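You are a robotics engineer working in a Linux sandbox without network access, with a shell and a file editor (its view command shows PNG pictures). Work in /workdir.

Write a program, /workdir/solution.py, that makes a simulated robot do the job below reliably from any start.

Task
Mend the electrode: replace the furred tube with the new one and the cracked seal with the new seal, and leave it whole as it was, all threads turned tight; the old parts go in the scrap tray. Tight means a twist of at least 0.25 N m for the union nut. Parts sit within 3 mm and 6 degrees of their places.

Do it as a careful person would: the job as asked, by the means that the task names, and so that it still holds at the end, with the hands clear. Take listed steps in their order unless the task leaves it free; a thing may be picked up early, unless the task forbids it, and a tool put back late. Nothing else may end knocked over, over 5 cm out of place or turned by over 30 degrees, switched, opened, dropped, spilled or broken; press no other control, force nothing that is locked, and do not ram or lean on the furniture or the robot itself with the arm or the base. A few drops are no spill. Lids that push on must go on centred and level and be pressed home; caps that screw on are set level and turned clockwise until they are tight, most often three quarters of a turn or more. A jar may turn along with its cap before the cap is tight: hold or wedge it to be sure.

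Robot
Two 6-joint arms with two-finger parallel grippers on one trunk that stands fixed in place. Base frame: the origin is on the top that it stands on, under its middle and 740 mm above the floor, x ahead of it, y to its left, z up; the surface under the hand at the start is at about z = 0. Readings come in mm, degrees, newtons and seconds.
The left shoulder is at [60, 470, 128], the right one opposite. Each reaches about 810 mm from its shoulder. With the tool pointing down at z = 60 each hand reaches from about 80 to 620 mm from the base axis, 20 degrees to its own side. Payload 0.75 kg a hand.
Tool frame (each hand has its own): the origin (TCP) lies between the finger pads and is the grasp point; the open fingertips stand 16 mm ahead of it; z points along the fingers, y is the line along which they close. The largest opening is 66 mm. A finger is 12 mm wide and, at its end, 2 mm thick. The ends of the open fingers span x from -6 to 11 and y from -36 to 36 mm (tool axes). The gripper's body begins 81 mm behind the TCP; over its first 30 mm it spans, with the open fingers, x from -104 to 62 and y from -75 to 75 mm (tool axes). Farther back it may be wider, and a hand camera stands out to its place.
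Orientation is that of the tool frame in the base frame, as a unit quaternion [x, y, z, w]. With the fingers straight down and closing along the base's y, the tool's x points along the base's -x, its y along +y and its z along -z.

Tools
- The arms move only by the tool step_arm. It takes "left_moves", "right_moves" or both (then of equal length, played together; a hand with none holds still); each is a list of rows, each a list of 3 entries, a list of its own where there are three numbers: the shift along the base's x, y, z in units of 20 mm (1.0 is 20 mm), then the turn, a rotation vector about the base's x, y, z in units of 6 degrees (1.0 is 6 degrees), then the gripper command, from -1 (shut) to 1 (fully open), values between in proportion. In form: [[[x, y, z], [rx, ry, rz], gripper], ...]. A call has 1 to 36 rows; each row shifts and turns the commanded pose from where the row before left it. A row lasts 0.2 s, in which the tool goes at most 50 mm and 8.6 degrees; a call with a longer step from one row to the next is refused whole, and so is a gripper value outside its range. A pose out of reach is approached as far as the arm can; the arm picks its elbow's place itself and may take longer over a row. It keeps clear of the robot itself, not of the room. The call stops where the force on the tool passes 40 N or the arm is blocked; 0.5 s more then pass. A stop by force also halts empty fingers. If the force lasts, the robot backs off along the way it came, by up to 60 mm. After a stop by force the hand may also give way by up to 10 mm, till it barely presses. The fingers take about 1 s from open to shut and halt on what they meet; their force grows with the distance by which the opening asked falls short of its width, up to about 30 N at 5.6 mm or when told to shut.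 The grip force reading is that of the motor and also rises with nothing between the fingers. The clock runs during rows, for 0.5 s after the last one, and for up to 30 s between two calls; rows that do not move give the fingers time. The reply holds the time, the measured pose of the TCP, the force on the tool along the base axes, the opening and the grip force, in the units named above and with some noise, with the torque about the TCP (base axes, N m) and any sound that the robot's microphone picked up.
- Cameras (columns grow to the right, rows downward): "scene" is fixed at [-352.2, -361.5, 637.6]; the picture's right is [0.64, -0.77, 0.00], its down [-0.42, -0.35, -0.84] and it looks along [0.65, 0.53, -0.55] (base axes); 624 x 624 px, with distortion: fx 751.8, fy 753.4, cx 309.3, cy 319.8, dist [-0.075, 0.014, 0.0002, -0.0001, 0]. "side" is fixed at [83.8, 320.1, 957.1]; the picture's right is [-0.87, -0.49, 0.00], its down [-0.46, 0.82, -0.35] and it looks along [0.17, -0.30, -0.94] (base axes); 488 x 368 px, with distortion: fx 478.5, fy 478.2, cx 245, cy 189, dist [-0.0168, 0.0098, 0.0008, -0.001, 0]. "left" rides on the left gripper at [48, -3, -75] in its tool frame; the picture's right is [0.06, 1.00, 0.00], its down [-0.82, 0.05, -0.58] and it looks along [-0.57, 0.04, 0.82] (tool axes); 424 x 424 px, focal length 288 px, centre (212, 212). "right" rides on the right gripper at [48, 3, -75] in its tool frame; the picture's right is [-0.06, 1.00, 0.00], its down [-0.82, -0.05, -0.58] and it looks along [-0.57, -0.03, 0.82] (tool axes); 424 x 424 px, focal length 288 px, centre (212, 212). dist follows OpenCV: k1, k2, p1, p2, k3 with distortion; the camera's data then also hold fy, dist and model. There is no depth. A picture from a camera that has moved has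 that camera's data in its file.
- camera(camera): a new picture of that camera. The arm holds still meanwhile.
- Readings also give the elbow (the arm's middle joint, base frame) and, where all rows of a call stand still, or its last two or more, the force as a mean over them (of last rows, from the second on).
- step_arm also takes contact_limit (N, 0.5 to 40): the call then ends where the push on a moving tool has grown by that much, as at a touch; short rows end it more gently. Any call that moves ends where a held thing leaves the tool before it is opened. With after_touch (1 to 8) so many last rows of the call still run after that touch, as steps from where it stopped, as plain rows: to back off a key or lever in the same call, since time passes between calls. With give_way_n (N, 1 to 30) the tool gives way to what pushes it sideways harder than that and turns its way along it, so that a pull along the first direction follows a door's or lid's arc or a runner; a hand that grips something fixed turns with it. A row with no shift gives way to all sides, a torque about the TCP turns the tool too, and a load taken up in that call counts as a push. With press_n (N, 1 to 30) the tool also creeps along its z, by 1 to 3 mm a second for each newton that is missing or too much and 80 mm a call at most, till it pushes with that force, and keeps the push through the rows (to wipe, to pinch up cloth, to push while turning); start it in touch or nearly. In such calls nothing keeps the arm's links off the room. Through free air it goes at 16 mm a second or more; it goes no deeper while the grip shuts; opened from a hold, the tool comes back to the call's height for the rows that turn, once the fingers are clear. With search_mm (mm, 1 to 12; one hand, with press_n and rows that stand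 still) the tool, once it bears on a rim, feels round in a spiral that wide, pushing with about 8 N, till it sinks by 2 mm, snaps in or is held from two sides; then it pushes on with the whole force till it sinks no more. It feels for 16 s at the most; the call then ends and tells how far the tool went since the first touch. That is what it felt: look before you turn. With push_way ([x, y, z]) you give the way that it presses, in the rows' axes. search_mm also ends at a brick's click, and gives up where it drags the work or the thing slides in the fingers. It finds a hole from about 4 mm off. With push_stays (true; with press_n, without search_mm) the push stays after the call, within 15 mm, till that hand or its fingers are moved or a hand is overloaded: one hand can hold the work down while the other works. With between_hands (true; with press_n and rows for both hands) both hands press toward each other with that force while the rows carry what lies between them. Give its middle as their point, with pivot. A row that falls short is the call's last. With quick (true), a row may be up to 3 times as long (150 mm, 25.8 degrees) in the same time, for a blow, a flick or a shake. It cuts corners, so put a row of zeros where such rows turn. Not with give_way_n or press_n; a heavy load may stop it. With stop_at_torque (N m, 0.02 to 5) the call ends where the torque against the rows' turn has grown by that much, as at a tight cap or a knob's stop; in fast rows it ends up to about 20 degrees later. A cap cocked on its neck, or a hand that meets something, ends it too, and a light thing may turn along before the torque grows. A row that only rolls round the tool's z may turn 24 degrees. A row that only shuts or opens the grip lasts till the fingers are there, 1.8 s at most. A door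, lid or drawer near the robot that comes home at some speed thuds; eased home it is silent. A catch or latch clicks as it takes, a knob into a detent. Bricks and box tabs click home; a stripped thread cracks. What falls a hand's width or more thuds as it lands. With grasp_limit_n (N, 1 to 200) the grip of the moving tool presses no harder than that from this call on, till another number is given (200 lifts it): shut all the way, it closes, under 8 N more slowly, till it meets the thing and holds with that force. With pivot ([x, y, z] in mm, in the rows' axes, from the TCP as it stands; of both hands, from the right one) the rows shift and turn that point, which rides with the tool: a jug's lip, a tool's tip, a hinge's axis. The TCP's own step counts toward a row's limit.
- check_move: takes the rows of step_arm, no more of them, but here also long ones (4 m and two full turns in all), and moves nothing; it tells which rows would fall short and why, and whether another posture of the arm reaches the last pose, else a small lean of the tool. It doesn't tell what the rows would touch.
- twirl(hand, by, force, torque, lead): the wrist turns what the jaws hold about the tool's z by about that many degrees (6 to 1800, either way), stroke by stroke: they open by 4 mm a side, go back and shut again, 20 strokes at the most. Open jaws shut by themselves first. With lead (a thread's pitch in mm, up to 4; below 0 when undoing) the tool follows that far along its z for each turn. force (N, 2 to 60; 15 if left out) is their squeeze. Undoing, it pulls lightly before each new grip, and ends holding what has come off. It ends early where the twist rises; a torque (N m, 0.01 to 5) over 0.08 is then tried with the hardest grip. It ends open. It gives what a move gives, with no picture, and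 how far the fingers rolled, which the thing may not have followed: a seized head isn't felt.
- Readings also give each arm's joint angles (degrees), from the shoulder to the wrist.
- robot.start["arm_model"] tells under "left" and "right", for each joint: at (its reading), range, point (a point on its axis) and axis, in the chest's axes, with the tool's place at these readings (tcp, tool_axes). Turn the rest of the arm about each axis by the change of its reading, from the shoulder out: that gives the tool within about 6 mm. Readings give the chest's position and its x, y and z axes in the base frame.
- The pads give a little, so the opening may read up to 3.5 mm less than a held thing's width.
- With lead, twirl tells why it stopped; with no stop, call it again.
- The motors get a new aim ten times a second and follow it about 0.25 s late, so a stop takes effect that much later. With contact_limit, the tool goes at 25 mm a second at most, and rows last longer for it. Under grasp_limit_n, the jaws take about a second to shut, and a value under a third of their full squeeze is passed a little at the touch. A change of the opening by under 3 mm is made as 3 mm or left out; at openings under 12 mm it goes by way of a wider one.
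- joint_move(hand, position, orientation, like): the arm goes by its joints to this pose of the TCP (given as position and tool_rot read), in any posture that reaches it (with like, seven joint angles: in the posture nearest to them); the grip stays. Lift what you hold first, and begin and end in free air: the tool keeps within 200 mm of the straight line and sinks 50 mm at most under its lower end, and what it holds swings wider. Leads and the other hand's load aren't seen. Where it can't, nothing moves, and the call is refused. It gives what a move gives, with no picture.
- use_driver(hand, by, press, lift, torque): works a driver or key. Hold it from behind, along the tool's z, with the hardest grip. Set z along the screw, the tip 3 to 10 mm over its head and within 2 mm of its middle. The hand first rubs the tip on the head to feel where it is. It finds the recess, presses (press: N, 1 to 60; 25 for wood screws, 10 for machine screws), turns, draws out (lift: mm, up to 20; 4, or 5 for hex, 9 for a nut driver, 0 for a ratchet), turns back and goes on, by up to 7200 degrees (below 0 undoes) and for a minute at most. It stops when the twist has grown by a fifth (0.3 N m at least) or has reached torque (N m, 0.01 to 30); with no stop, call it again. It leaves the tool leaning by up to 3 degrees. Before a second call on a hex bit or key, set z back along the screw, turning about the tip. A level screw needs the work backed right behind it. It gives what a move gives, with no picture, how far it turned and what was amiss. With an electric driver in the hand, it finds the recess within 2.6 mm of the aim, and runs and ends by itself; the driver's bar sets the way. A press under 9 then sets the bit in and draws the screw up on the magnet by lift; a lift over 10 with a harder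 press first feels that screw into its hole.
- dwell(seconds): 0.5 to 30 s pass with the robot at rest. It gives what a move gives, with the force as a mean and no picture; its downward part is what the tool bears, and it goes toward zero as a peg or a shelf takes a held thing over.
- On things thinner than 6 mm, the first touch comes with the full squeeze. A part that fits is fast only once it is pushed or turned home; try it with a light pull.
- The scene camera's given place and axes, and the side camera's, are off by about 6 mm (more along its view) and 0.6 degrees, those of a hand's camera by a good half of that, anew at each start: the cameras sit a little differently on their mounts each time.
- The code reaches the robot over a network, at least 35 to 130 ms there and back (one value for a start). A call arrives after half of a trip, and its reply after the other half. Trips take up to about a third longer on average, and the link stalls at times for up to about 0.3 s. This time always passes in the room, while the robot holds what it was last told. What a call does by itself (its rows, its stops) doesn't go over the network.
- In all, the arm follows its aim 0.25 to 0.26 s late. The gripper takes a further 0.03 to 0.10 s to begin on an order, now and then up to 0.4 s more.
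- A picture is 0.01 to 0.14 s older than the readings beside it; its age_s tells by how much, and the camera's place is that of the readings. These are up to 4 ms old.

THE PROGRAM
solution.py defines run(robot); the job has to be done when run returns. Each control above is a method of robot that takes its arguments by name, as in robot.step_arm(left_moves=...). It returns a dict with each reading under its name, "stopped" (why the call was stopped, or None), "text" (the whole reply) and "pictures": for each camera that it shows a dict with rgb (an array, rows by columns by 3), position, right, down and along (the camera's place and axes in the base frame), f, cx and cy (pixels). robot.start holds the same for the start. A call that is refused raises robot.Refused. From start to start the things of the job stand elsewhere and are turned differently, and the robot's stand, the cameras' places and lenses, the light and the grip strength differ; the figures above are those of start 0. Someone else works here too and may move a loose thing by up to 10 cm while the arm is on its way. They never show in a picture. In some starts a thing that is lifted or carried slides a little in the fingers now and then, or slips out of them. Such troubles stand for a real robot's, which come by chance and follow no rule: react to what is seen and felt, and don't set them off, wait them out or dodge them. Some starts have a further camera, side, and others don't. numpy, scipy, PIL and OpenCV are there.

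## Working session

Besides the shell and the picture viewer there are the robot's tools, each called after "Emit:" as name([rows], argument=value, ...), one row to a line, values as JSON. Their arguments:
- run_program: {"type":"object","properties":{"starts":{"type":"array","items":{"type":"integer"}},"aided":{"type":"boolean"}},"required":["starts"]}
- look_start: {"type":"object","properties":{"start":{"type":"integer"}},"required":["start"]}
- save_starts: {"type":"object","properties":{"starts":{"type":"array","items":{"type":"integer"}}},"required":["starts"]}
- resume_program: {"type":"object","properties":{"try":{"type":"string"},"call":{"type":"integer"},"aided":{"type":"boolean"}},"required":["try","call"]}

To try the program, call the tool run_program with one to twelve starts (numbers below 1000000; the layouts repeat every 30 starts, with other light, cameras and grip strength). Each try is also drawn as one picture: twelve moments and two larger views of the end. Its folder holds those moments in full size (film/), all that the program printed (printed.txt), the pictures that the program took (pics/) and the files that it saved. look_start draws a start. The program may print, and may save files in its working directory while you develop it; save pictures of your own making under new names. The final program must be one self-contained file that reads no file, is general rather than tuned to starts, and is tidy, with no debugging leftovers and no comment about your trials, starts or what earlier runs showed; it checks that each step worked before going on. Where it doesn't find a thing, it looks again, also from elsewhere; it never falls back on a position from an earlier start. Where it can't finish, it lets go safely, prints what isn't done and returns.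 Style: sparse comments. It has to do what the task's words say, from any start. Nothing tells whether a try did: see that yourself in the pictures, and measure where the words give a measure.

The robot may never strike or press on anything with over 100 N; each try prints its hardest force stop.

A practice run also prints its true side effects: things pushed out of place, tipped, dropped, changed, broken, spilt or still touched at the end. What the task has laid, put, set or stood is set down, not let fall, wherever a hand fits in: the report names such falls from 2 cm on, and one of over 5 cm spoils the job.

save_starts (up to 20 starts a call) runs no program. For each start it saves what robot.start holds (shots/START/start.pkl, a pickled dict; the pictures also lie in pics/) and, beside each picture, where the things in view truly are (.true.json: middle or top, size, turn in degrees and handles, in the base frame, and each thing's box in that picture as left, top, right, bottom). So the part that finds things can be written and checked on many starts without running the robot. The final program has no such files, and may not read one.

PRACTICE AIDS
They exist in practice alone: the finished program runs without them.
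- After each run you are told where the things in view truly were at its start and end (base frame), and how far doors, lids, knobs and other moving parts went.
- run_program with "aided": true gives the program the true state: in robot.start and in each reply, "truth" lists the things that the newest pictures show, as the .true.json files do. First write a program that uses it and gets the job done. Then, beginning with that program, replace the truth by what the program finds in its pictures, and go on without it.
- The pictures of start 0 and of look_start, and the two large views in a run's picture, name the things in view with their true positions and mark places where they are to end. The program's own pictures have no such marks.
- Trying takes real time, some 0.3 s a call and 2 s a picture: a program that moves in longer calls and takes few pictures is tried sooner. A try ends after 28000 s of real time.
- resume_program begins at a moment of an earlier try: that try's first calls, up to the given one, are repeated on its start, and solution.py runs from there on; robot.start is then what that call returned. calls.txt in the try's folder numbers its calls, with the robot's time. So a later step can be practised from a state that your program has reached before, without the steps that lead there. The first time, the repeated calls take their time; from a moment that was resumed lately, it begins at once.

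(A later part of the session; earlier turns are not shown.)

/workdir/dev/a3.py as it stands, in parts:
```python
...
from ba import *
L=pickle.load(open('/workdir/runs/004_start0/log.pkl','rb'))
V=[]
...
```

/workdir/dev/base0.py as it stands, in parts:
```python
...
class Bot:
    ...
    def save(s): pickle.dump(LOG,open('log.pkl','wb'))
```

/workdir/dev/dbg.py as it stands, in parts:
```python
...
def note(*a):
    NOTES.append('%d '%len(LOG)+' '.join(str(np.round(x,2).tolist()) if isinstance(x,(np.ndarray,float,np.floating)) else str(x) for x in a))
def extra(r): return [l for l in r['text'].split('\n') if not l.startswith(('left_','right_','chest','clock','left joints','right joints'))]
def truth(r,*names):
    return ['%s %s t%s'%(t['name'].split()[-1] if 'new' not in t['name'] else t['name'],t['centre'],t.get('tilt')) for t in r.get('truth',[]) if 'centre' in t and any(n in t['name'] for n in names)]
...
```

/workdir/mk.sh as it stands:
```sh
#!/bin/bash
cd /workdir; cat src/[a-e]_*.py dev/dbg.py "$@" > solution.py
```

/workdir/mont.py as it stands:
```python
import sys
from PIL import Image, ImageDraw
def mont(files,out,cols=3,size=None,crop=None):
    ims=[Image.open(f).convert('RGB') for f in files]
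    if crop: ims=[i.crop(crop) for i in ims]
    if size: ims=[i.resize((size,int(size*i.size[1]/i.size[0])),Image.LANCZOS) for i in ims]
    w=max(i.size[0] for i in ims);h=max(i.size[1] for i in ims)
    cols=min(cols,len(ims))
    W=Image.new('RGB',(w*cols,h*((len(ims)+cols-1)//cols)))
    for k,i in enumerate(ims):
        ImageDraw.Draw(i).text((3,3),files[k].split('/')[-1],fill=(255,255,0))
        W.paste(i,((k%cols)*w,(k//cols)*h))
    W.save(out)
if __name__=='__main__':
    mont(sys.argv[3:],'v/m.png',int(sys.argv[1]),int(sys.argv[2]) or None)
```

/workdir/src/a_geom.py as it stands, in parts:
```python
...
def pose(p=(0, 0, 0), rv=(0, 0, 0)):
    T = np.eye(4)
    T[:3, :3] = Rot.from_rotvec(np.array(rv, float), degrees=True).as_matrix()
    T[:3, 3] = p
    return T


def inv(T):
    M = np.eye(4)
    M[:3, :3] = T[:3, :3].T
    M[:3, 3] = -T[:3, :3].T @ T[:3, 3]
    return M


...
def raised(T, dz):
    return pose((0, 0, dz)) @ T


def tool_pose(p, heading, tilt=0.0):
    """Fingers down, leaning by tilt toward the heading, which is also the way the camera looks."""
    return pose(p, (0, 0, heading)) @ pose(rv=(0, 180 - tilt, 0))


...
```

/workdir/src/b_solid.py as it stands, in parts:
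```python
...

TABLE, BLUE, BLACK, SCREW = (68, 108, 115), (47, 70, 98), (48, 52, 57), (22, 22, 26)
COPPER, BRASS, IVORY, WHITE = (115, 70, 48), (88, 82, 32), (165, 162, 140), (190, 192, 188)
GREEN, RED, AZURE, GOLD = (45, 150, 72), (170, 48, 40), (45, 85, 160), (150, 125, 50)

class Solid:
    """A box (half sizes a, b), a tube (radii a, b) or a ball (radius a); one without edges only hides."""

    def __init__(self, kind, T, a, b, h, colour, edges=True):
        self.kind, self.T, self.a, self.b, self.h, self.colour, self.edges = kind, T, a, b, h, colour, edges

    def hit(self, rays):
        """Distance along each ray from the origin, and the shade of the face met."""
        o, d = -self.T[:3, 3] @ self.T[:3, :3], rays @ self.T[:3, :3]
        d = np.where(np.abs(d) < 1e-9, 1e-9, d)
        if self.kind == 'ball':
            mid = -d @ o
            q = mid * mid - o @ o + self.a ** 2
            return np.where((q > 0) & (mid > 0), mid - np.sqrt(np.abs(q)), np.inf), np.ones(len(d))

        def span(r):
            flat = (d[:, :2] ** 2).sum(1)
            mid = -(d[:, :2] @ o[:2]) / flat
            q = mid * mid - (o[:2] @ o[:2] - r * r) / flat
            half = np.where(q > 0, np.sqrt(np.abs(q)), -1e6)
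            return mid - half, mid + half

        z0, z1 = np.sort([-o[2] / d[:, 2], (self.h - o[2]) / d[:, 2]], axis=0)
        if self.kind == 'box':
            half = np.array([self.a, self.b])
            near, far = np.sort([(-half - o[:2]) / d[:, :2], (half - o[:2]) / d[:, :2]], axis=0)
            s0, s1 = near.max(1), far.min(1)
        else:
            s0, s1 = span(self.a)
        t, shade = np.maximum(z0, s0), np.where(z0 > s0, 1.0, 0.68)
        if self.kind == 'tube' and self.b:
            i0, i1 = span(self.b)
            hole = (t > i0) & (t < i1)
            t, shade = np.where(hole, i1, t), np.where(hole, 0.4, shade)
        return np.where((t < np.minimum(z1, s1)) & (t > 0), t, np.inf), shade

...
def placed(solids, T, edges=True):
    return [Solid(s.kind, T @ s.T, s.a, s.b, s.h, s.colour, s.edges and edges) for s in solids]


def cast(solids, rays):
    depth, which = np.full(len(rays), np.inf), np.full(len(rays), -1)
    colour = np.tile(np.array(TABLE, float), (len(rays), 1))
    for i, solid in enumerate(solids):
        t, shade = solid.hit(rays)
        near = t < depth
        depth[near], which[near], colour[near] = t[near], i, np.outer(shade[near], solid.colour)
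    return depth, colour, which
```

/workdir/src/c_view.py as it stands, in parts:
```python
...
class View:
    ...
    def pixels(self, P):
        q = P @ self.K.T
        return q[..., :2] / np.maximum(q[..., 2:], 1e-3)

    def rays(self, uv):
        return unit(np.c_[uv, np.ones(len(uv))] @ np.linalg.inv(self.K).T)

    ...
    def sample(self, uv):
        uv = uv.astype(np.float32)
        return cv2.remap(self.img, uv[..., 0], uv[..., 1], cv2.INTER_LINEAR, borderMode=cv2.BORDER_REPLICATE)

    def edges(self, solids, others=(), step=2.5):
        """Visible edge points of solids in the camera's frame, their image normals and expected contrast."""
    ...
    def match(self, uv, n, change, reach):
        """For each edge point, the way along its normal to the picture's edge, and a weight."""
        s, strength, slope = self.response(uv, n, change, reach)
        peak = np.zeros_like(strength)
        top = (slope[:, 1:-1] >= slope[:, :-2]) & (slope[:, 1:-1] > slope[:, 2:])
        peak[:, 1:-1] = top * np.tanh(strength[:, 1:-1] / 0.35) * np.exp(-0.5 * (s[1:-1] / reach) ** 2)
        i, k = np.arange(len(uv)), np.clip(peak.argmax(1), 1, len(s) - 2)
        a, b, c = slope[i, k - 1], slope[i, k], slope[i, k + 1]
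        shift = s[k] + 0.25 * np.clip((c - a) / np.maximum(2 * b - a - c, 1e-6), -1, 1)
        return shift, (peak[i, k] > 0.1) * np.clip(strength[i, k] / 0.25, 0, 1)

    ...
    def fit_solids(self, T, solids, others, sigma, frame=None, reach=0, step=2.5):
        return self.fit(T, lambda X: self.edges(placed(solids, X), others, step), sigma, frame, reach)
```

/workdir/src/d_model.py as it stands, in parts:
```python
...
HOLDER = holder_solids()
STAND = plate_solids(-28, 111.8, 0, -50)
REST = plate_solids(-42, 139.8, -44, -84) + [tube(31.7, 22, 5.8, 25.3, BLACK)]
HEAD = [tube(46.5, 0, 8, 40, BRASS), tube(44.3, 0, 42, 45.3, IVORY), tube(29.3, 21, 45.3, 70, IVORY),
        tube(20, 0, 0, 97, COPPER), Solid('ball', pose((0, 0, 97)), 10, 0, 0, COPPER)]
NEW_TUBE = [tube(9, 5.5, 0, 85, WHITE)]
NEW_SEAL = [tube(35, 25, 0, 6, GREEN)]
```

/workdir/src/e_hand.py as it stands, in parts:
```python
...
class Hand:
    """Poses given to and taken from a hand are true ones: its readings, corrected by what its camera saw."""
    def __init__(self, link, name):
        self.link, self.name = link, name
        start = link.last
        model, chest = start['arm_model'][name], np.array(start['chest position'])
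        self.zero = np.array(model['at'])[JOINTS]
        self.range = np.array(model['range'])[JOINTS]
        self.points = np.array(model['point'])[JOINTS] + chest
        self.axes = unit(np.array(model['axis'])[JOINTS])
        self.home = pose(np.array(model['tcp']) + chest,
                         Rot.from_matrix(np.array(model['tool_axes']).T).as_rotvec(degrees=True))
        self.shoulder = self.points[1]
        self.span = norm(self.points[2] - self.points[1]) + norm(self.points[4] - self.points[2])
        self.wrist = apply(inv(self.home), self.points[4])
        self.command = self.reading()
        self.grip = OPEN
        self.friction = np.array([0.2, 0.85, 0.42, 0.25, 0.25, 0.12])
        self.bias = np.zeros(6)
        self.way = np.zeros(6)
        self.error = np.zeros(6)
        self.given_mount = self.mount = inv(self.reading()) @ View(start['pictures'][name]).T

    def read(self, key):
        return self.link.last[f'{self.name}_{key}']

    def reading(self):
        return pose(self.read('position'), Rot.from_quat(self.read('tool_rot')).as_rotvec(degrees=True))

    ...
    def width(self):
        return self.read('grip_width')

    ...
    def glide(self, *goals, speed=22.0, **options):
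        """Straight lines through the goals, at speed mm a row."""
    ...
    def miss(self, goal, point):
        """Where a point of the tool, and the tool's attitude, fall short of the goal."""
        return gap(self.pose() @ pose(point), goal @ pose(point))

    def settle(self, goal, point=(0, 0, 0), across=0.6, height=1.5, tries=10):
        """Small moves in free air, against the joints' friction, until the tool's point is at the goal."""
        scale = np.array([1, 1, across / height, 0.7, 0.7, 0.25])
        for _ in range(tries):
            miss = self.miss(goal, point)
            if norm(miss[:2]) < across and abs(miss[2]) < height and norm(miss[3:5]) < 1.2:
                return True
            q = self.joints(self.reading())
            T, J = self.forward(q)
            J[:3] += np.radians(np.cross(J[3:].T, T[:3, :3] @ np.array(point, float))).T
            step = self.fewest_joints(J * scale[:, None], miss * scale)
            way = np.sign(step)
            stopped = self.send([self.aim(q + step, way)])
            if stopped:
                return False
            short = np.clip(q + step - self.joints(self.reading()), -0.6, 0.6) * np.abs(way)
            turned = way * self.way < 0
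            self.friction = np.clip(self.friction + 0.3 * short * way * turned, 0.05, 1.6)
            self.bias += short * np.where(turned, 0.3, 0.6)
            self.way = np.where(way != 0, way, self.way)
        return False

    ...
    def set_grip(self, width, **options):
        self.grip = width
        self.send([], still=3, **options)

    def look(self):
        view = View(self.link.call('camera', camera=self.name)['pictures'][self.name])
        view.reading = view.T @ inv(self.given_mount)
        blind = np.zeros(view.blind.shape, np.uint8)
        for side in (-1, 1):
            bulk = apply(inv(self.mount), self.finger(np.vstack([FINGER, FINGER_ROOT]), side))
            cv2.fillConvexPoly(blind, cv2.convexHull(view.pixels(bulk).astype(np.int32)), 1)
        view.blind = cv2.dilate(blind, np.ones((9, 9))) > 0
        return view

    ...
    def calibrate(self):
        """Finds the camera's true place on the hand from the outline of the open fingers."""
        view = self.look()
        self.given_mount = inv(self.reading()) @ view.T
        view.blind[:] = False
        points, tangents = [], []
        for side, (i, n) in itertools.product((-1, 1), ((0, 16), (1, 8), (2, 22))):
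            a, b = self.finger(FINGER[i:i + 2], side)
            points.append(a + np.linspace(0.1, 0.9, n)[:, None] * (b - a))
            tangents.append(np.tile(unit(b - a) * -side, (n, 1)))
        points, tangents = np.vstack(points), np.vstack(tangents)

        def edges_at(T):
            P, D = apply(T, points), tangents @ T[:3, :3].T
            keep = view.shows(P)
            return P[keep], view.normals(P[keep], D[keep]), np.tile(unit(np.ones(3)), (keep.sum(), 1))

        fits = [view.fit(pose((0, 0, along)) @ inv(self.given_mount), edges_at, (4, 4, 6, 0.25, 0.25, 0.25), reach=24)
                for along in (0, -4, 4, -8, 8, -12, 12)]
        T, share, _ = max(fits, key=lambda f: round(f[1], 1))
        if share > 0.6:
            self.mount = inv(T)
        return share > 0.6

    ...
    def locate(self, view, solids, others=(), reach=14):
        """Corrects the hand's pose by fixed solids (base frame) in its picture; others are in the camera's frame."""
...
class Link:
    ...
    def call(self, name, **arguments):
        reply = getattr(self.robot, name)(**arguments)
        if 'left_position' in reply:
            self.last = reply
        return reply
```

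View /workdir/v/m.png

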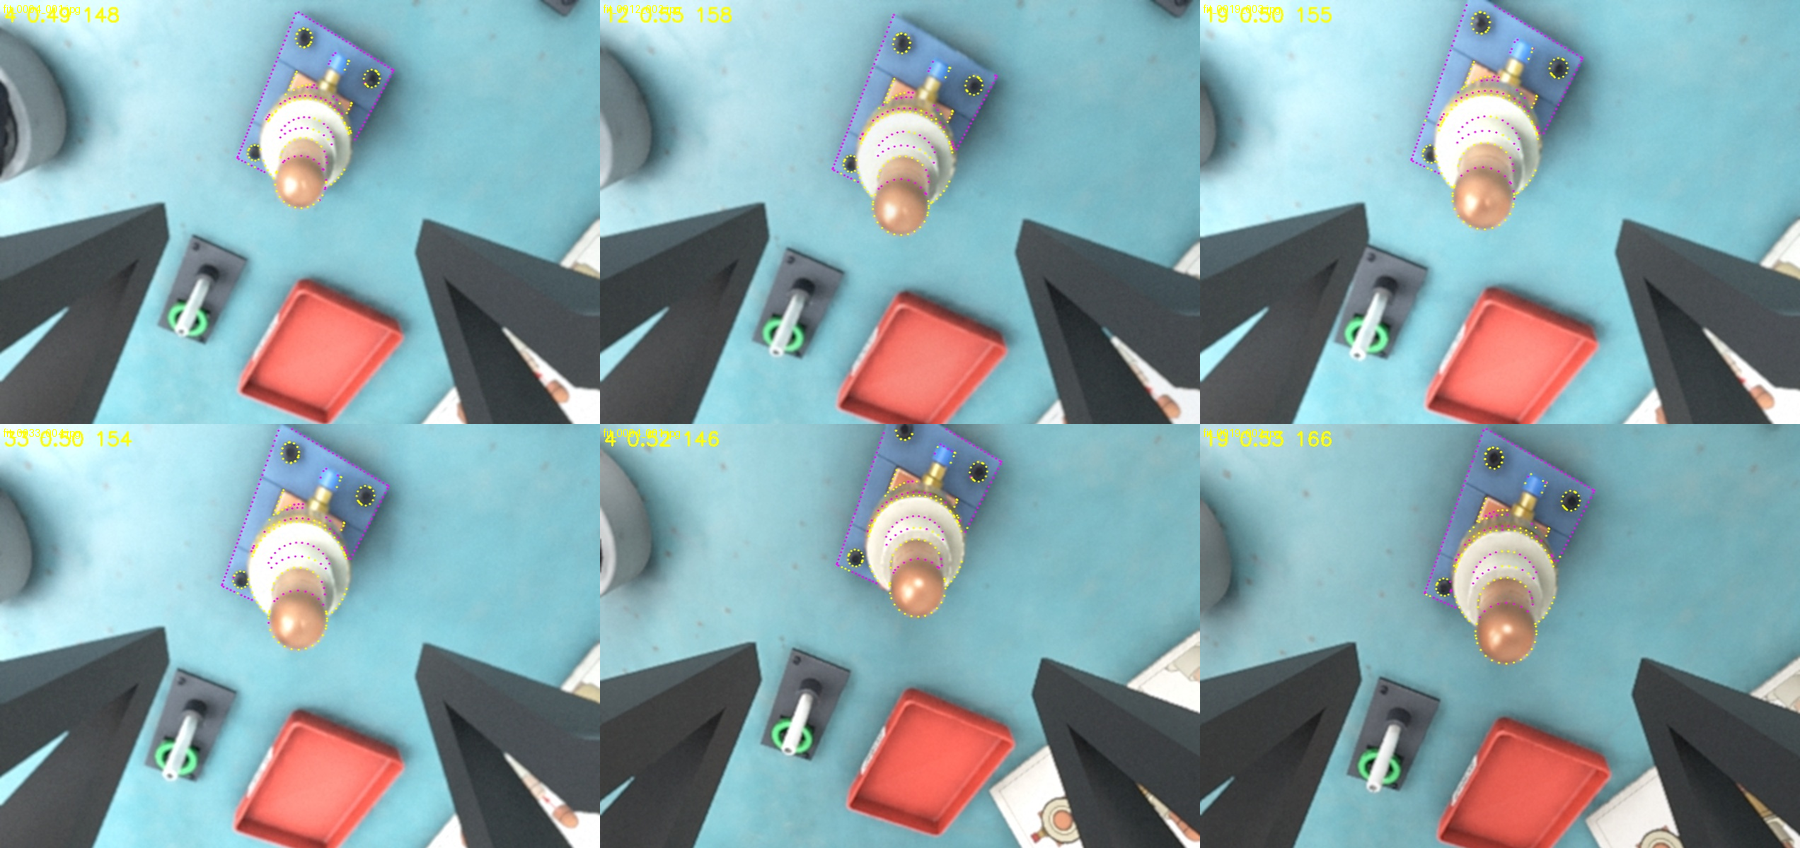

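```bash
cd /workdir; cat > dev/lib.py <<'E'
import glob,pickle,sys,os
for _f in sorted(glob.glob('/workdir/src/*.py')): exec(compile(open(_f).read(),_f,'exec'))
exec(open('/workdir/dev/dbg.py').read())
View.fit_solids=_fs
def tile(ims, cols, out='/workdir/v/m.png'):
    h = max(i.shape[0] for i in ims); w = max(i.shape[1] for i in ims)
    cols = min(cols, len(ims))
    W = np.zeros((h * ((len(ims) + cols - 1) // cols), w * cols, 3), np.uint8)
    for k, i in enumerate(ims): W[k // cols * h:k // cols * h + i.shape[0], k % cols * w:k % cols * w + i.shape[1]] = i
    cv2.imwrite(out, W)
def load(run): return pickle.load(open(glob.glob('/workdir/runs/%s*/log.pkl'%run)[0],'rb'))
def fmask(v):
    m=np.zeros((424,424),np.uint8)
    cv2.fillPoly(m,[np.array([(0,190),(135,130),(140,190),(65,424),(0,424)]),np.array([(424,175),(285,130),(280,195),(360,424),(424,424)])],1)
    v.blind=m>0
E
cat > dev/a5.py <<'E'
from lib import *
import collections
H=pose((210,100,0)); W=placed(HOLDER,H)+placed(HEAD,raised(H,66))+placed(STAND,H@pose((-20,-162,0)))+placed(REST,H@pose((90,232,0)))+placed(NEW_TUBE,H@pose((-20,-162,6)))+placed(NEW_SEAL,H@pose((-20,-212,14)))
acc=collections.defaultdict(list)
for run in ('004_start0','006_start26'):
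  for n,kw,r in load(run):
    if n!='camera': continue
    v=View(r['pictures'][kw['camera']]); fmask(v)
    T,sh,c=v.fit_solids(inv(v.T),W,[],(8,8,8,3,3,3),reach=30)
    if sh<0.5: continue
    S=placed(W,T); P,nn,ch=v.edges(S); uv=v.pixels(P)
    _,col,wh=cast(S,v.rays(np.vstack([uv-1.5*nn,uv+1.5*nn]))); col=col.reshape(2,-1,3).round().astype(int)
    a=v.sample((uv-1.8*nn)[None])[0]; b=v.sample((uv+1.8*nn)[None])[0]
    for i in range(len(P)):
        k=(tuple(col[0,i].tolist()),tuple(col[1,i].tolist())); d=np.log(b[i]+15)-np.log(a[i]+15)
        if k[0]>k[1]: k=k[::-1]; d=-d
        acc[k].append(d)
names={tuple(np.round(np.array(globals()[n])*s).astype(int).tolist()):n+t for n in 'TABLE BLUE BLACK SCREW COPPER BRASS IVORY WHITE GREEN RED AZURE GOLD'.split() for s,t in ((1,''),(.68,'_s'),(.4,'_h'))}
for k,d in sorted(acc.items(),key=lambda x:-len(x[1]))[:30]:
    d=np.array(d); print(names.get(k[0],k[0]),names.get(k[1],k[1]),len(d),'exp',(np.log(np.array(k[1])+15)-np.log(np.array(k[0])+15)).round(2),'obs',np.median(d,0).round(2),'sd lum',d.mean(1).std().round(2))
E
cd dev; python3 a5.py
```

```text
BLACK_s BLACK 2594 exp [0.27 0.29 0.29] obs [0.45 0.39 0.39] sd lum 0.34
BLACK TABLE 2208 exp [0.28 0.61 0.59] obs [0.2  0.43 0.42] sd lum 0.14
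BLUE TABLE 1388 exp [0.29 0.37 0.14] obs [-0.06 -0.02 -0.16] sd lum 0.18
BLACK_s TABLE 867 exp [0.55 0.9  0.88] obs [0.4  0.54 0.53] sd lum 0.27
SCREW BLUE 827 exp [0.52 0.83 1.01] obs [0.43 0.59 0.68] sd lum 0.2
IVORY_s IVORY 713 exp [0.35 0.35 0.34] obs [0.09 0.07 0.09] sd lum 0.2
BLUE_s TABLE 603 exp [0.57 0.67 0.46] obs [0.38 0.33 0.17] sd lum 0.28
BLUE_s BLUE 510 exp [0.28 0.3  0.32] obs [0.39 0.28 0.29] sd lum 0.26
SCREW BLACK 424 exp [0.53 0.59 0.56] obs [0.38 0.42 0.38] sd lum 0.2
BLACK WHITE_s 407 exp [0.83 0.78 0.69] obs [0.92 0.87 0.83] sd lum 0.27
BLACK_h BLACK 372 exp [0.62 0.62 0.64] obs [0.86 0.86 0.84] sd lum 0.41
BRASS_s BRASS 353 exp [0.32 0.31 0.24] obs [0.26 0.24 0.31] sd lum 0.19
BRASS IVORY 351 exp [0.56 0.6  1.19] obs [0.43 0.51 0.7 ] sd lum 0.21
TABLE COPPER 324 exp [ 0.45 -0.37 -0.72] obs [ 0.27 -0.24 -0.44] sd lum 0.19
TABLE IVORY 308 exp [0.77 0.36 0.18] obs [0.6  0.3  0.19] sd lum 0.23
COPPER_s IVORY 288 exp [0.66 1.03 1.17] obs [0.2  0.4  0.51] sd lum 0.27
GREEN BLACK 268 exp [ 0.05 -0.9  -0.19] obs [-0.48 -1.05 -0.6 ] sd lum 0.26
BLUE (170, 100, 65) 200 exp [ 1.09  0.3  -0.35] obs [0.75 0.36 0.01] sd lum 0.2
BRASS_s COPPER_s 194 exp [ 0.22 -0.12  0.26] obs [-0.02 -0.19  0.04] sd lum 0.29
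BRASS IVORY_s 180 exp [0.21 0.25 0.85] obs [0.25 0.37 0.75] sd lum 0.2
COPPER_s COPPER 178 exp [0.33 0.3  0.27] obs [-0.1  -0.17 -0.24] sd lum 0.14
SCREW_s BLUE 169 exp [0.73 1.04 1.23] obs [0.89 0.95 0.95] sd lum 0.29
COPPER_s (170, 100, 65) 160 exp [0.69 0.6  0.51] obs [0.17 0.19 0.17] sd lum 0.24
SCREW_s SCREW 135 exp [0.21 0.21 0.22] obs [ 0.1   0.03 -0.04] sd lum 0.37
SCREW_s BLACK 124 exp [0.74 0.8  0.78] obs [0.47 0.52 0.46] sd lum 0.25
AZURE_s BLUE 123 exp [ 0.3   0.15 -0.09] obs [ 0.04 -0.17 -0.31] sd lum 0.15
TABLE WHITE_s 107 exp [0.55 0.17 0.1 ] obs [0.52 0.31 0.27] sd lum 0.21
TABLE COPPER_s 91 exp [ 0.11 -0.67 -1.  ] obs [ 0.01 -0.46 -0.65] sd lum 0.19
GREEN_s GREEN 82 exp [0.27 0.34 0.31] obs [0.77 0.83 0.76] sd lum 0.23
GREEN_h GREEN 81 exp [0.6  0.79 0.68] obs [0.62 0.71 0.68] sd lum 0.31
```

```bash
cd /workdir; python3 - <<'E'
import re
def sub(f,a,b):
    s=open(f).read(); assert a in s,(f,a); open(f,'w').write(s.replace(a,b))
s=open('src/b_solid.py').read()
i=s.index('TABLE, BLUE'); j=s.index('class Solid')
s=s[:i]+'''# Colours of upward faces, and how bright the sides are beside them.
TABLE, BLUE, BLACK, SCREW = (58, 88, 95, 1), (61, 89, 116, 0.68), (45, 52, 57, 0.62), (26, 29, 34, 0.9)
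COPPER, BRASS, GOLD = (85, 62, 50, 1), (92, 88, 48, 0.72), (150, 125, 50, 1)
IVORY, WHITE, GREEN = (135, 135, 122, 0.94), (150, 152, 150, 0.95), (65, 160, 92, 0.5)
RED, AZURE, ORANGE = (150, 55, 50, 1), (55, 95, 160, 1), (140, 110, 95, 0.75)


'''+s[j:]
open('src/b_solid.py','w').write(s)
sub('src/b_solid.py','np.where(z0 > s0, 1.0, 0.68)','np.where(z0 > s0, 1.0, self.colour[3])')
sub('src/b_solid.py','np.array(TABLE, float)','np.array(TABLE[:3], float)')
sub('src/b_solid.py','np.outer(shade[near], solid.colour)','np.outer(shade[near], solid.colour[:3])')
sub('src/b_solid.py','np.where(hole, 0.4, shade)','np.where(hole, 0.35, shade)')
sub('src/d_model.py','(170, 100, 65)','ORANGE')
sub('src/e_hand.py','view.reading = view.T @ inv(self.given_mount)','view.reading = self.reading()')
sub('src/e_hand.py','self.given_mount = self.mount =','self.mount =')
sub('src/e_hand.py','        self.given_mount = inv(self.reading()) @ view.T\n','        given = inv(view.T) @ view.reading\n')
sub('src/e_hand.py','@ inv(self.given_mount), edges_at','@ given, edges_at')
sub('src/e_hand.py','np.array([0.2, 0.85, 0.42, 0.25, 0.25, 0.12])','np.array([0.25, 1.0, 0.45, 0.18, 0.3, 0.15])')
sub('src/e_hand.py','self.bias = np.zeros(6)','self.bias = np.array([0, -0.3, -0.2, 0, -0.25, 0])')
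sub('src/e_hand.py','self.friction + 0.3 * short','self.friction + 0.15 * short')
sub('src/e_hand.py','np.where(turned, 0.3, 0.6)','np.where(turned, 0.3, 0.5)')
sub('src/c_view.py','np.clip(strength[i, k] / 0.25, 0, 1)','np.clip(strength[i, k] / 0.2, 0, 1)')
E
cat > dev/e4.py <<'E'
@wrapped
def run(robot):
    link=Link(robot); L=Hand(link,'left'); R=Hand(link,'right')
    H=pose((210,100,0))
    R.glide(tool_pose((260,-330,280),30))
    W=placed(HOLDER,H)+placed(HEAD,raised(H,66))
    L.glide(tool_pose((210,100,240),-68),still=2)
    note(L.calibrate())
    note(L.locate(L.look(),W,reach=36),L.error)
    def at(z): return tool_pose((210,100,z),-68)
    L.glide(at(200)); L.settle(at(200)); note(L.locate(L.look(),W),L.error)
    L.glide(at(135),speed=12); note(L.miss(at(135),(0,0,0))); L.settle(at(135)); note(L.locate(L.look(),W),L.error)
    L.glide(at(102),speed=8);  note(L.miss(at(102),(0,0,0))); L.settle(at(102)); note(L.locate(L.look(),W),L.error)
    L.set_grip(0); note(L.width(),L.read('grasp_force'),L.miss(at(102),(0,0,0)))
    link.call('camera',camera='scene')
    for k in range(4):
        r=link.call('twirl',hand='left',by=-360,force=30,lead=-2)
        note(extra(r),L.width(),L.miss(at(102),(0,0,0)),truth(r,'nut','guard','shank','ring'))
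        link.call('camera',camera='scene')
        if L.width()<49: break
    L.look()
E
./mk.sh dev/e4.py
```

```text
(no output)
```

Emit:
run_program(starts=[0], aided=true)

```text
start 0: the program ran to its end; ended at 309 s after 38 calls; force stops 0; side effects: el tip is still touched; picture: runs/007_start0/film.png
truly, at the start (base frame, mm): new tube middle [190.0, -62.0, 49.0], turned -90.0 degrees; new seal middle [190.0, -112.0, 17.0], turned -90.0 degrees; electrode shank middle [210.0, 100.0, 113.0], turned -90.0 degrees; spatter guard middle [210.0, 100.0, 122.0], turned -90.0 degrees; union nut middle [210.0, 100.0, 91.0], turned -90.0 degrees; electrode tip middle [210.0, 100.0, 162.0], turned -90.0 degrees; scrap tray top [320.0, -100.0, 4.0], turned -90.0 degrees; electrode holder middle [210.0, 100.0, 43.0], turned -90.0 degrees; scrap tray middle [320.0, -100.0, 13.0], turned -90.0 degrees; leaflet middle [540.0, 79.0, 133.0], turned -103.0 degrees
truly, at the end (base frame, mm): new tube middle [190.0, -62.0, 49.0], turned -90.0 degrees; new seal middle [190.0, -112.0, 17.0], turned -90.0 degrees; electrode shank middle [209.0, 99.0, 113.0], turned -66.0 degrees; spatter guard middle [209.0, 99.0, 126.0], turned -69.0 degrees; union nut middle [210.0, 100.0, 95.0], turned -64.0 degrees; electrode tip middle [209.0, 99.0, 162.0], turned -66.0 degrees; scrap tray top [320.0, -100.0, 4.0], turned -90.0 degrees; electrode holder middle [210.0, 100.0, 43.0], turned -89.0 degrees; scrap tray middle [320.0, -100.0, 13.0], turned -90.0 degrees; leaflet middle [540.0, 79.0, 133.0], turned -103.0 degrees
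```

```bash
cd /workdir; cat runs/007_start0/notes.txt; tail -12 runs/007_start0/calls.txt; python3 - <<'E'
from mont import *
import glob
f=sorted(glob.glob('runs/007_start0/pics/*scene.png'))[1:]
mont(f,'v/m1.png',5,360,(215,180,395,450))
mont(sorted(glob.glob('runs/007_start0/fit*'))[1:]+sorted(glob.glob('runs/007_start0/pics/*left.png'))[-1:],'v/m2.png',4,450)
a=Image.open('v/m1.png');b=Image.open('v/m2.png');W=Image.new('RGB',(1800,a.size[1]+b.size[1]));W.paste(a,(0,0));W.paste(b,(0,a.size[1]));W.save('v/m.png')
E
```

```text
3 True
4 True [-3.89, -5.48, 1.73, -2.12, -0.62, -0.83]
14 True [-3.69, -5.48, 1.68, -2.32, -0.59, -0.8]
15 [0.59, -1.42, -1.38, 0.25, 0.18, -0.21]
18 True [-4.25, -5.52, 2.11, -2.41, -0.59, -0.8]
19 [0.95, -2.38, -1.01, 0.22, -0.01, -0.19]
27 True [-4.21, -5.97, 2.07, -2.45, -0.62, -0.84]
28 47.5 30.3 [0.01, 0.27, -0.37, 1.02, 0.34, 0.32]
30 ['fingers rolled: -215.0', 'strokes: 5'] 65.9 [0.01, 0.17, 4.63, -0.18, -2.45, -175.61] ['shank [210.0, 100.0, 113.0] t0', 'guard [210.0, 100.0, 123.0] t0', 'nut [210.0, 100.0, 92.0] t0']
32 ['fingers rolled: -194.0', 'strokes: 4'] 65.9 [-0.49, -1.53, 3.63, -1.4, -2.49, -151.51] ['shank [211.0, 101.0, 113.0] t1', 'guard [211.0, 101.0, 124.0] t0', 'nut [210.0, 100.0, 93.0] t0']
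34 ['fingers rolled: -182.0', 'strokes: 4'] 65.5 [-0.49, -0.63, 4.03, -4.52, -1.5, -177.48] ['shank [210.0, 100.0, 113.0] t0', 'guard [210.0, 100.0, 125.0] t0', 'nut [210.0, 100.0, 94.0] t0']
36 ['fingers rolled: -162.0', 'strokes: 4'] 65.5 [-0.99, 0.27, 4.33, -6.1, -1.54, -178.24] ['shank [209.0, 99.0, 113.0] t1', 'guard [209.0, 99.0, 126.0] t0', 'nut [210.0, 100.0, 95.0] t0']
27 24.7 s camera
28 26.5 s step_arm
29 26.5 s camera
30 101.0 s twirl
31 101.0 s camera
32 172.7 s twirl
33 172.8 s camera
34 241.3 s twirl
35 241.3 s camera
36 308.6 s twirl
37 308.7 s camera
38 308.8 s camera
```

View /workdir/v/m.png

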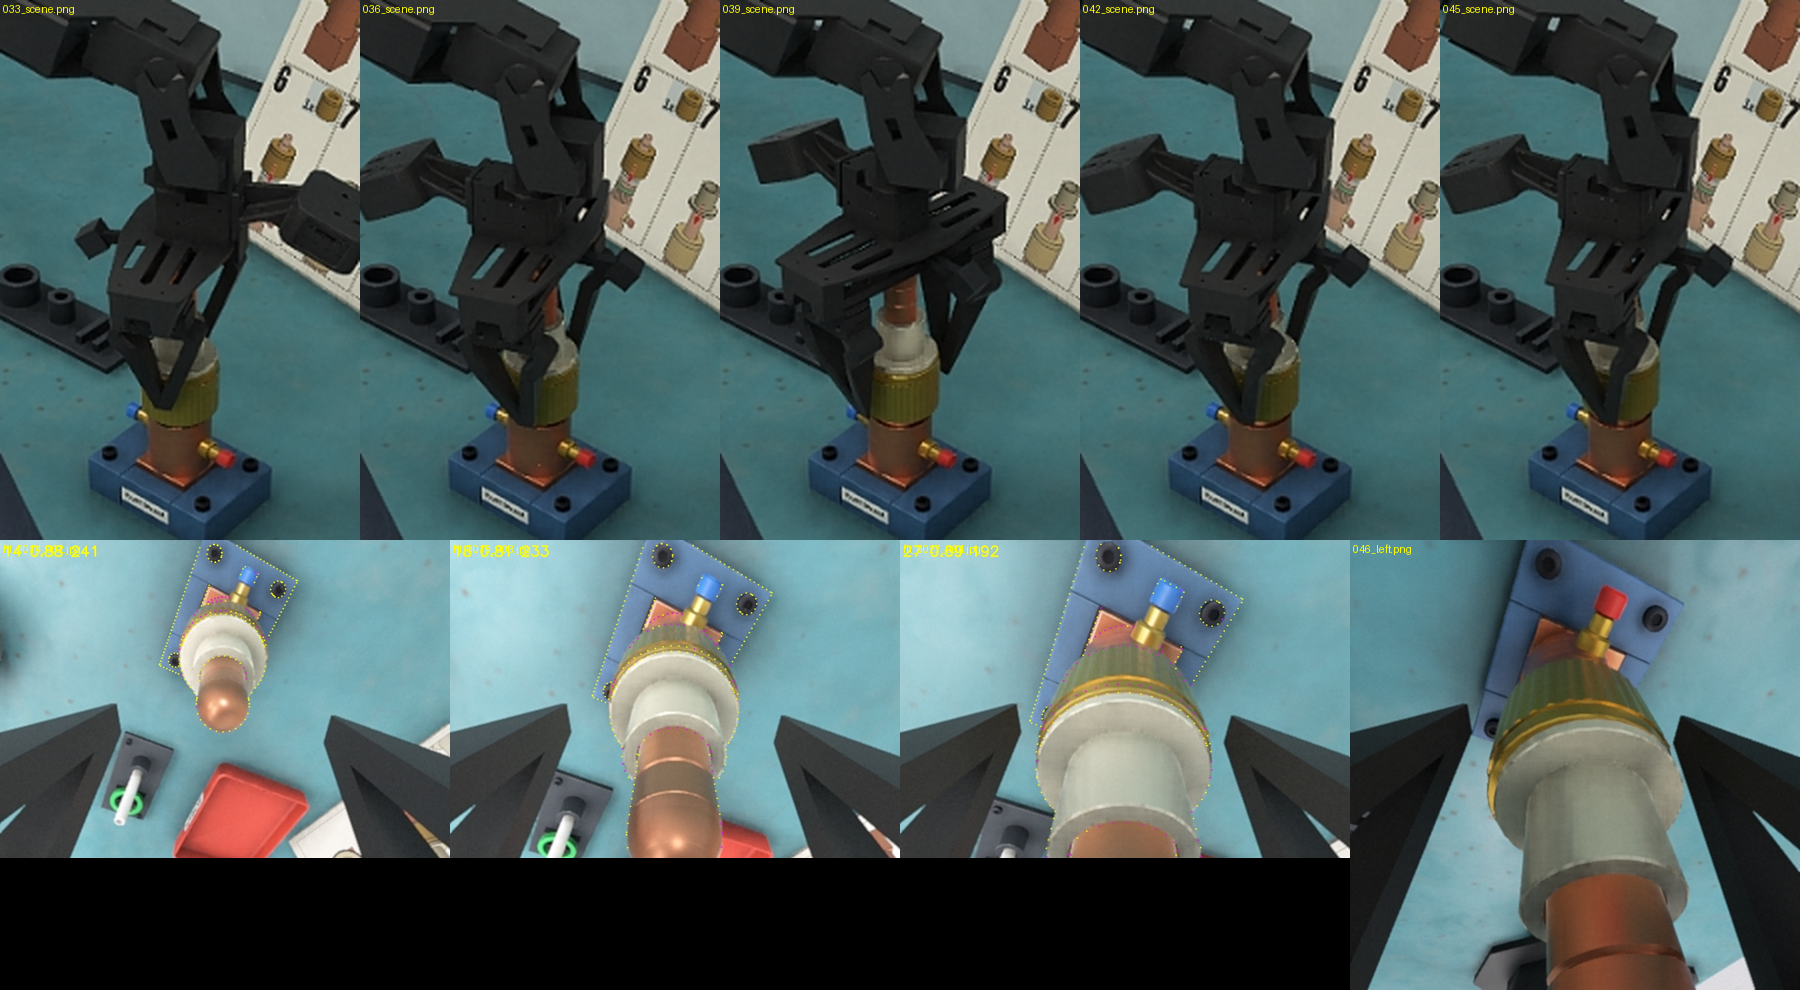

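```bash
cd /workdir; ls; ls src dev runs; cat mk.sh; cat src/a_geom.py src/b_solid.py
```

```text
dev
mk.sh
mont.py
pics
runs
shots
solution.py
src
start0
summ.py
v
dev:
a1.py
a2.py
a3.py
a4.py
a5.py
ba.py
ba1.pkl
base0.py
bp.py
dbg.py
e1.py
e2.py
e3.py
e4.py
kin0.py
lib.py
mod0.py
plot.py
vis0.py

runs:
003_start0
004_start0
005_start0
005_start26
006_start0
006_start26
007_start0

src:
a_geom.py
b_solid.py
c_view.py
d_model.py
e_hand.py
#!/bin/bash
cd /workdir; cat src/[a-e]_*.py dev/dbg.py "$@" > solution.py
"""Mends a spot-welding electrode: swaps its cooling tube and its seal, and closes it again."""
import itertools

import cv2
import numpy as np
from scipy.spatial.transform import Rotation as Rot


class Trouble(Exception):
    """A step did not work."""


# ---------------------------------------------------------------- poses (mm, degrees)

UP = np.array([0.0, 0.0, 1.0])


def pose(p=(0, 0, 0), rv=(0, 0, 0)):
    T = np.eye(4)
    T[:3, :3] = Rot.from_rotvec(np.array(rv, float), degrees=True).as_matrix()
    T[:3, 3] = p
    return T


def inv(T):
    M = np.eye(4)
    M[:3, :3] = T[:3, :3].T
    M[:3, 3] = -T[:3, :3].T @ T[:3, 3]
    return M


def apply(T, P):
    return np.asarray(P, float) @ T[:3, :3].T + T[:3, 3]


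def rotvec(T):
    return Rot.from_matrix(T[:3, :3]).as_rotvec(degrees=True)


def unit(v):
    return v / (np.linalg.norm(v, axis=-1, keepdims=True) + 1e-12)


def norm(v):
    return float(np.linalg.norm(v))


def gap(A, B):
    """Shift and turn that lead from pose A to pose B."""
    return np.r_[B[:3, 3] - A[:3, 3], rotvec(B @ inv(A))]


def moved(T, step):
    M = pose(rv=step[3:]) @ T
    M[:3, 3] = T[:3, 3] + step[:3]
    return M


def raised(T, dz):
    return pose((0, 0, dz)) @ T


def tool_pose(p, heading, tilt=0.0):
    """Fingers down, leaning by tilt toward the heading, which is also the way the camera looks."""
    return pose(p, (0, 0, heading)) @ pose(rv=(0, 180 - tilt, 0))


def bearing(v):
    return float(np.degrees(np.arctan2(v[1], v[0])))


def wrap(angle):
    return (angle + 180) % 360 - 180


def lean(T):
    return float(np.degrees(np.arccos(np.clip(T[2, 2], -1, 1))))


# ---------------------------------------------------------------- solids

# Colours of upward faces, and how bright the sides are beside them.
TABLE, BLUE, BLACK, SCREW = (58, 88, 95, 1), (61, 89, 116, 0.68), (45, 52, 57, 0.62), (26, 29, 34, 0.9)
COPPER, BRASS, GOLD = (85, 62, 50, 1), (92, 88, 48, 0.72), (150, 125, 50, 1)
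IVORY, WHITE, GREEN = (135, 135, 122, 0.94), (150, 152, 150, 0.95), (65, 160, 92, 0.5)
RED, AZURE, ORANGE = (150, 55, 50, 1), (55, 95, 160, 1), (140, 110, 95, 0.75)


class Solid:
    """A box (half sizes a, b), a tube (radii a, b) or a ball (radius a); one without edges only hides."""

    def __init__(self, kind, T, a, b, h, colour, edges=True):
        self.kind, self.T, self.a, self.b, self.h, self.colour, self.edges = kind, T, a, b, h, colour, edges

    def hit(self, rays):
        """Distance along each ray from the origin, and the shade of the face met."""
        o, d = -self.T[:3, 3] @ self.T[:3, :3], rays @ self.T[:3, :3]
        d = np.where(np.abs(d) < 1e-9, 1e-9, d)
        if self.kind == 'ball':
            mid = -d @ o
            q = mid * mid - o @ o + self.a ** 2
            return np.where((q > 0) & (mid > 0), mid - np.sqrt(np.abs(q)), np.inf), np.ones(len(d))

        def span(r):
            flat = (d[:, :2] ** 2).sum(1)
            mid = -(d[:, :2] @ o[:2]) / flat
            q = mid * mid - (o[:2] @ o[:2] - r * r) / flat
            half = np.where(q > 0, np.sqrt(np.abs(q)), -1e6)
            return mid - half, mid + half

        z0, z1 = np.sort([-o[2] / d[:, 2], (self.h - o[2]) / d[:, 2]], axis=0)
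        if self.kind == 'box':
            half = np.array([self.a, self.b])
            near, far = np.sort([(-half - o[:2]) / d[:, :2], (half - o[:2]) / d[:, :2]], axis=0)
            s0, s1 = near.max(1), far.min(1)
        else:
            s0, s1 = span(self.a)
        t, shade = np.maximum(z0, s0), np.where(z0 > s0, 1.0, self.colour[3])
        if self.kind == 'tube' and self.b:
            i0, i1 = span(self.b)
            hole = (t > i0) & (t < i1)
            t, shade = np.where(hole, i1, t), np.where(hole, 0.35, shade)
        return np.where((t < np.minimum(z1, s1)) & (t > 0), t, np.inf), shade

    def outline(self, step):
        """Points on the edges and on the silhouette seen from the origin, with their tangents."""
        o = -self.T[:3, 3] @ self.T[:3, :3]
        a, b, h = self.a, self.b, self.h
        points, tangents = [], []

        def line(p, q):
            p, q = np.array(p, float), np.array(q, float)
            n = max(int(round(norm(q - p), 1) / step), 1)
            points.append(p + np.outer((np.arange(n) + 0.5) / n, q - p))
            tangents.append(np.tile(unit(q - p), (n, 1)))

        def circle(centre, r, u=(1, 0, 0), v=(0, 1, 0)):
            n = max(int(2 * np.pi * round(r, 1) / step), 10)
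            w = np.arange(n)[:, None] * 2 * np.pi / n
            points.append(centre + r * (np.cos(w) * u + np.sin(w) * v))
            tangents.append(np.cos(w) * v - np.sin(w) * u)

        if self.kind == 'box':
            corners = [(a, b), (-a, b), (-a, -b), (a, -b)]
            for p, q in zip(corners, corners[1:] + corners[:1]):
                line((*p, 0), (*q, 0))
                line((*p, h), (*q, h))
                line((*p, 0), (*p, h))
        elif self.kind == 'ball':
            k, u = a * a / (o @ o), unit(np.cross(o, [0.1, 0.9, 0.3]))
            circle(o * k, a * np.sqrt(abs(1 - k)), u, np.cross(unit(o), u))
        else:
            for r, z in itertools.product((a, b) if b else (a,), (0, h)):
                circle(UP * z, r)
            far = norm(o[:2])
            for side in (1, -1) if far > a else ():
                w = np.arctan2(o[1], o[0]) + side * np.arccos(a / far)
                line((a * np.cos(w), a * np.sin(w), 0), (a * np.cos(w), a * np.sin(w), h))
        return apply(self.T, np.vstack(points)), np.vstack(tangents) @ self.T[:3, :3].T


def box(x, y, sx, sy, z0, z1, colour, edges=True):
    return Solid('box', pose((x, y, z0)), sx / 2, sy / 2, z1 - z0, colour, edges)


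def tube(outer, bore, z0, z1, colour, x=0, y=0, edges=True):
    return Solid('tube', pose((x, y, z0)), outer / 2, bore / 2, z1 - z0, colour, edges)


def placed(solids, T, edges=True):
    return [Solid(s.kind, T @ s.T, s.a, s.b, s.h, s.colour, s.edges and edges) for s in solids]


def cast(solids, rays):
    depth, which = np.full(len(rays), np.inf), np.full(len(rays), -1)
    colour = np.tile(np.array(TABLE[:3], float), (len(rays), 1))
    for i, solid in enumerate(solids):
        t, shade = solid.hit(rays)
        near = t < depth
        depth[near], which[near], colour[near] = t[near], i, np.outer(shade[near], solid.colour[:3])
    return depth, colour, which
```

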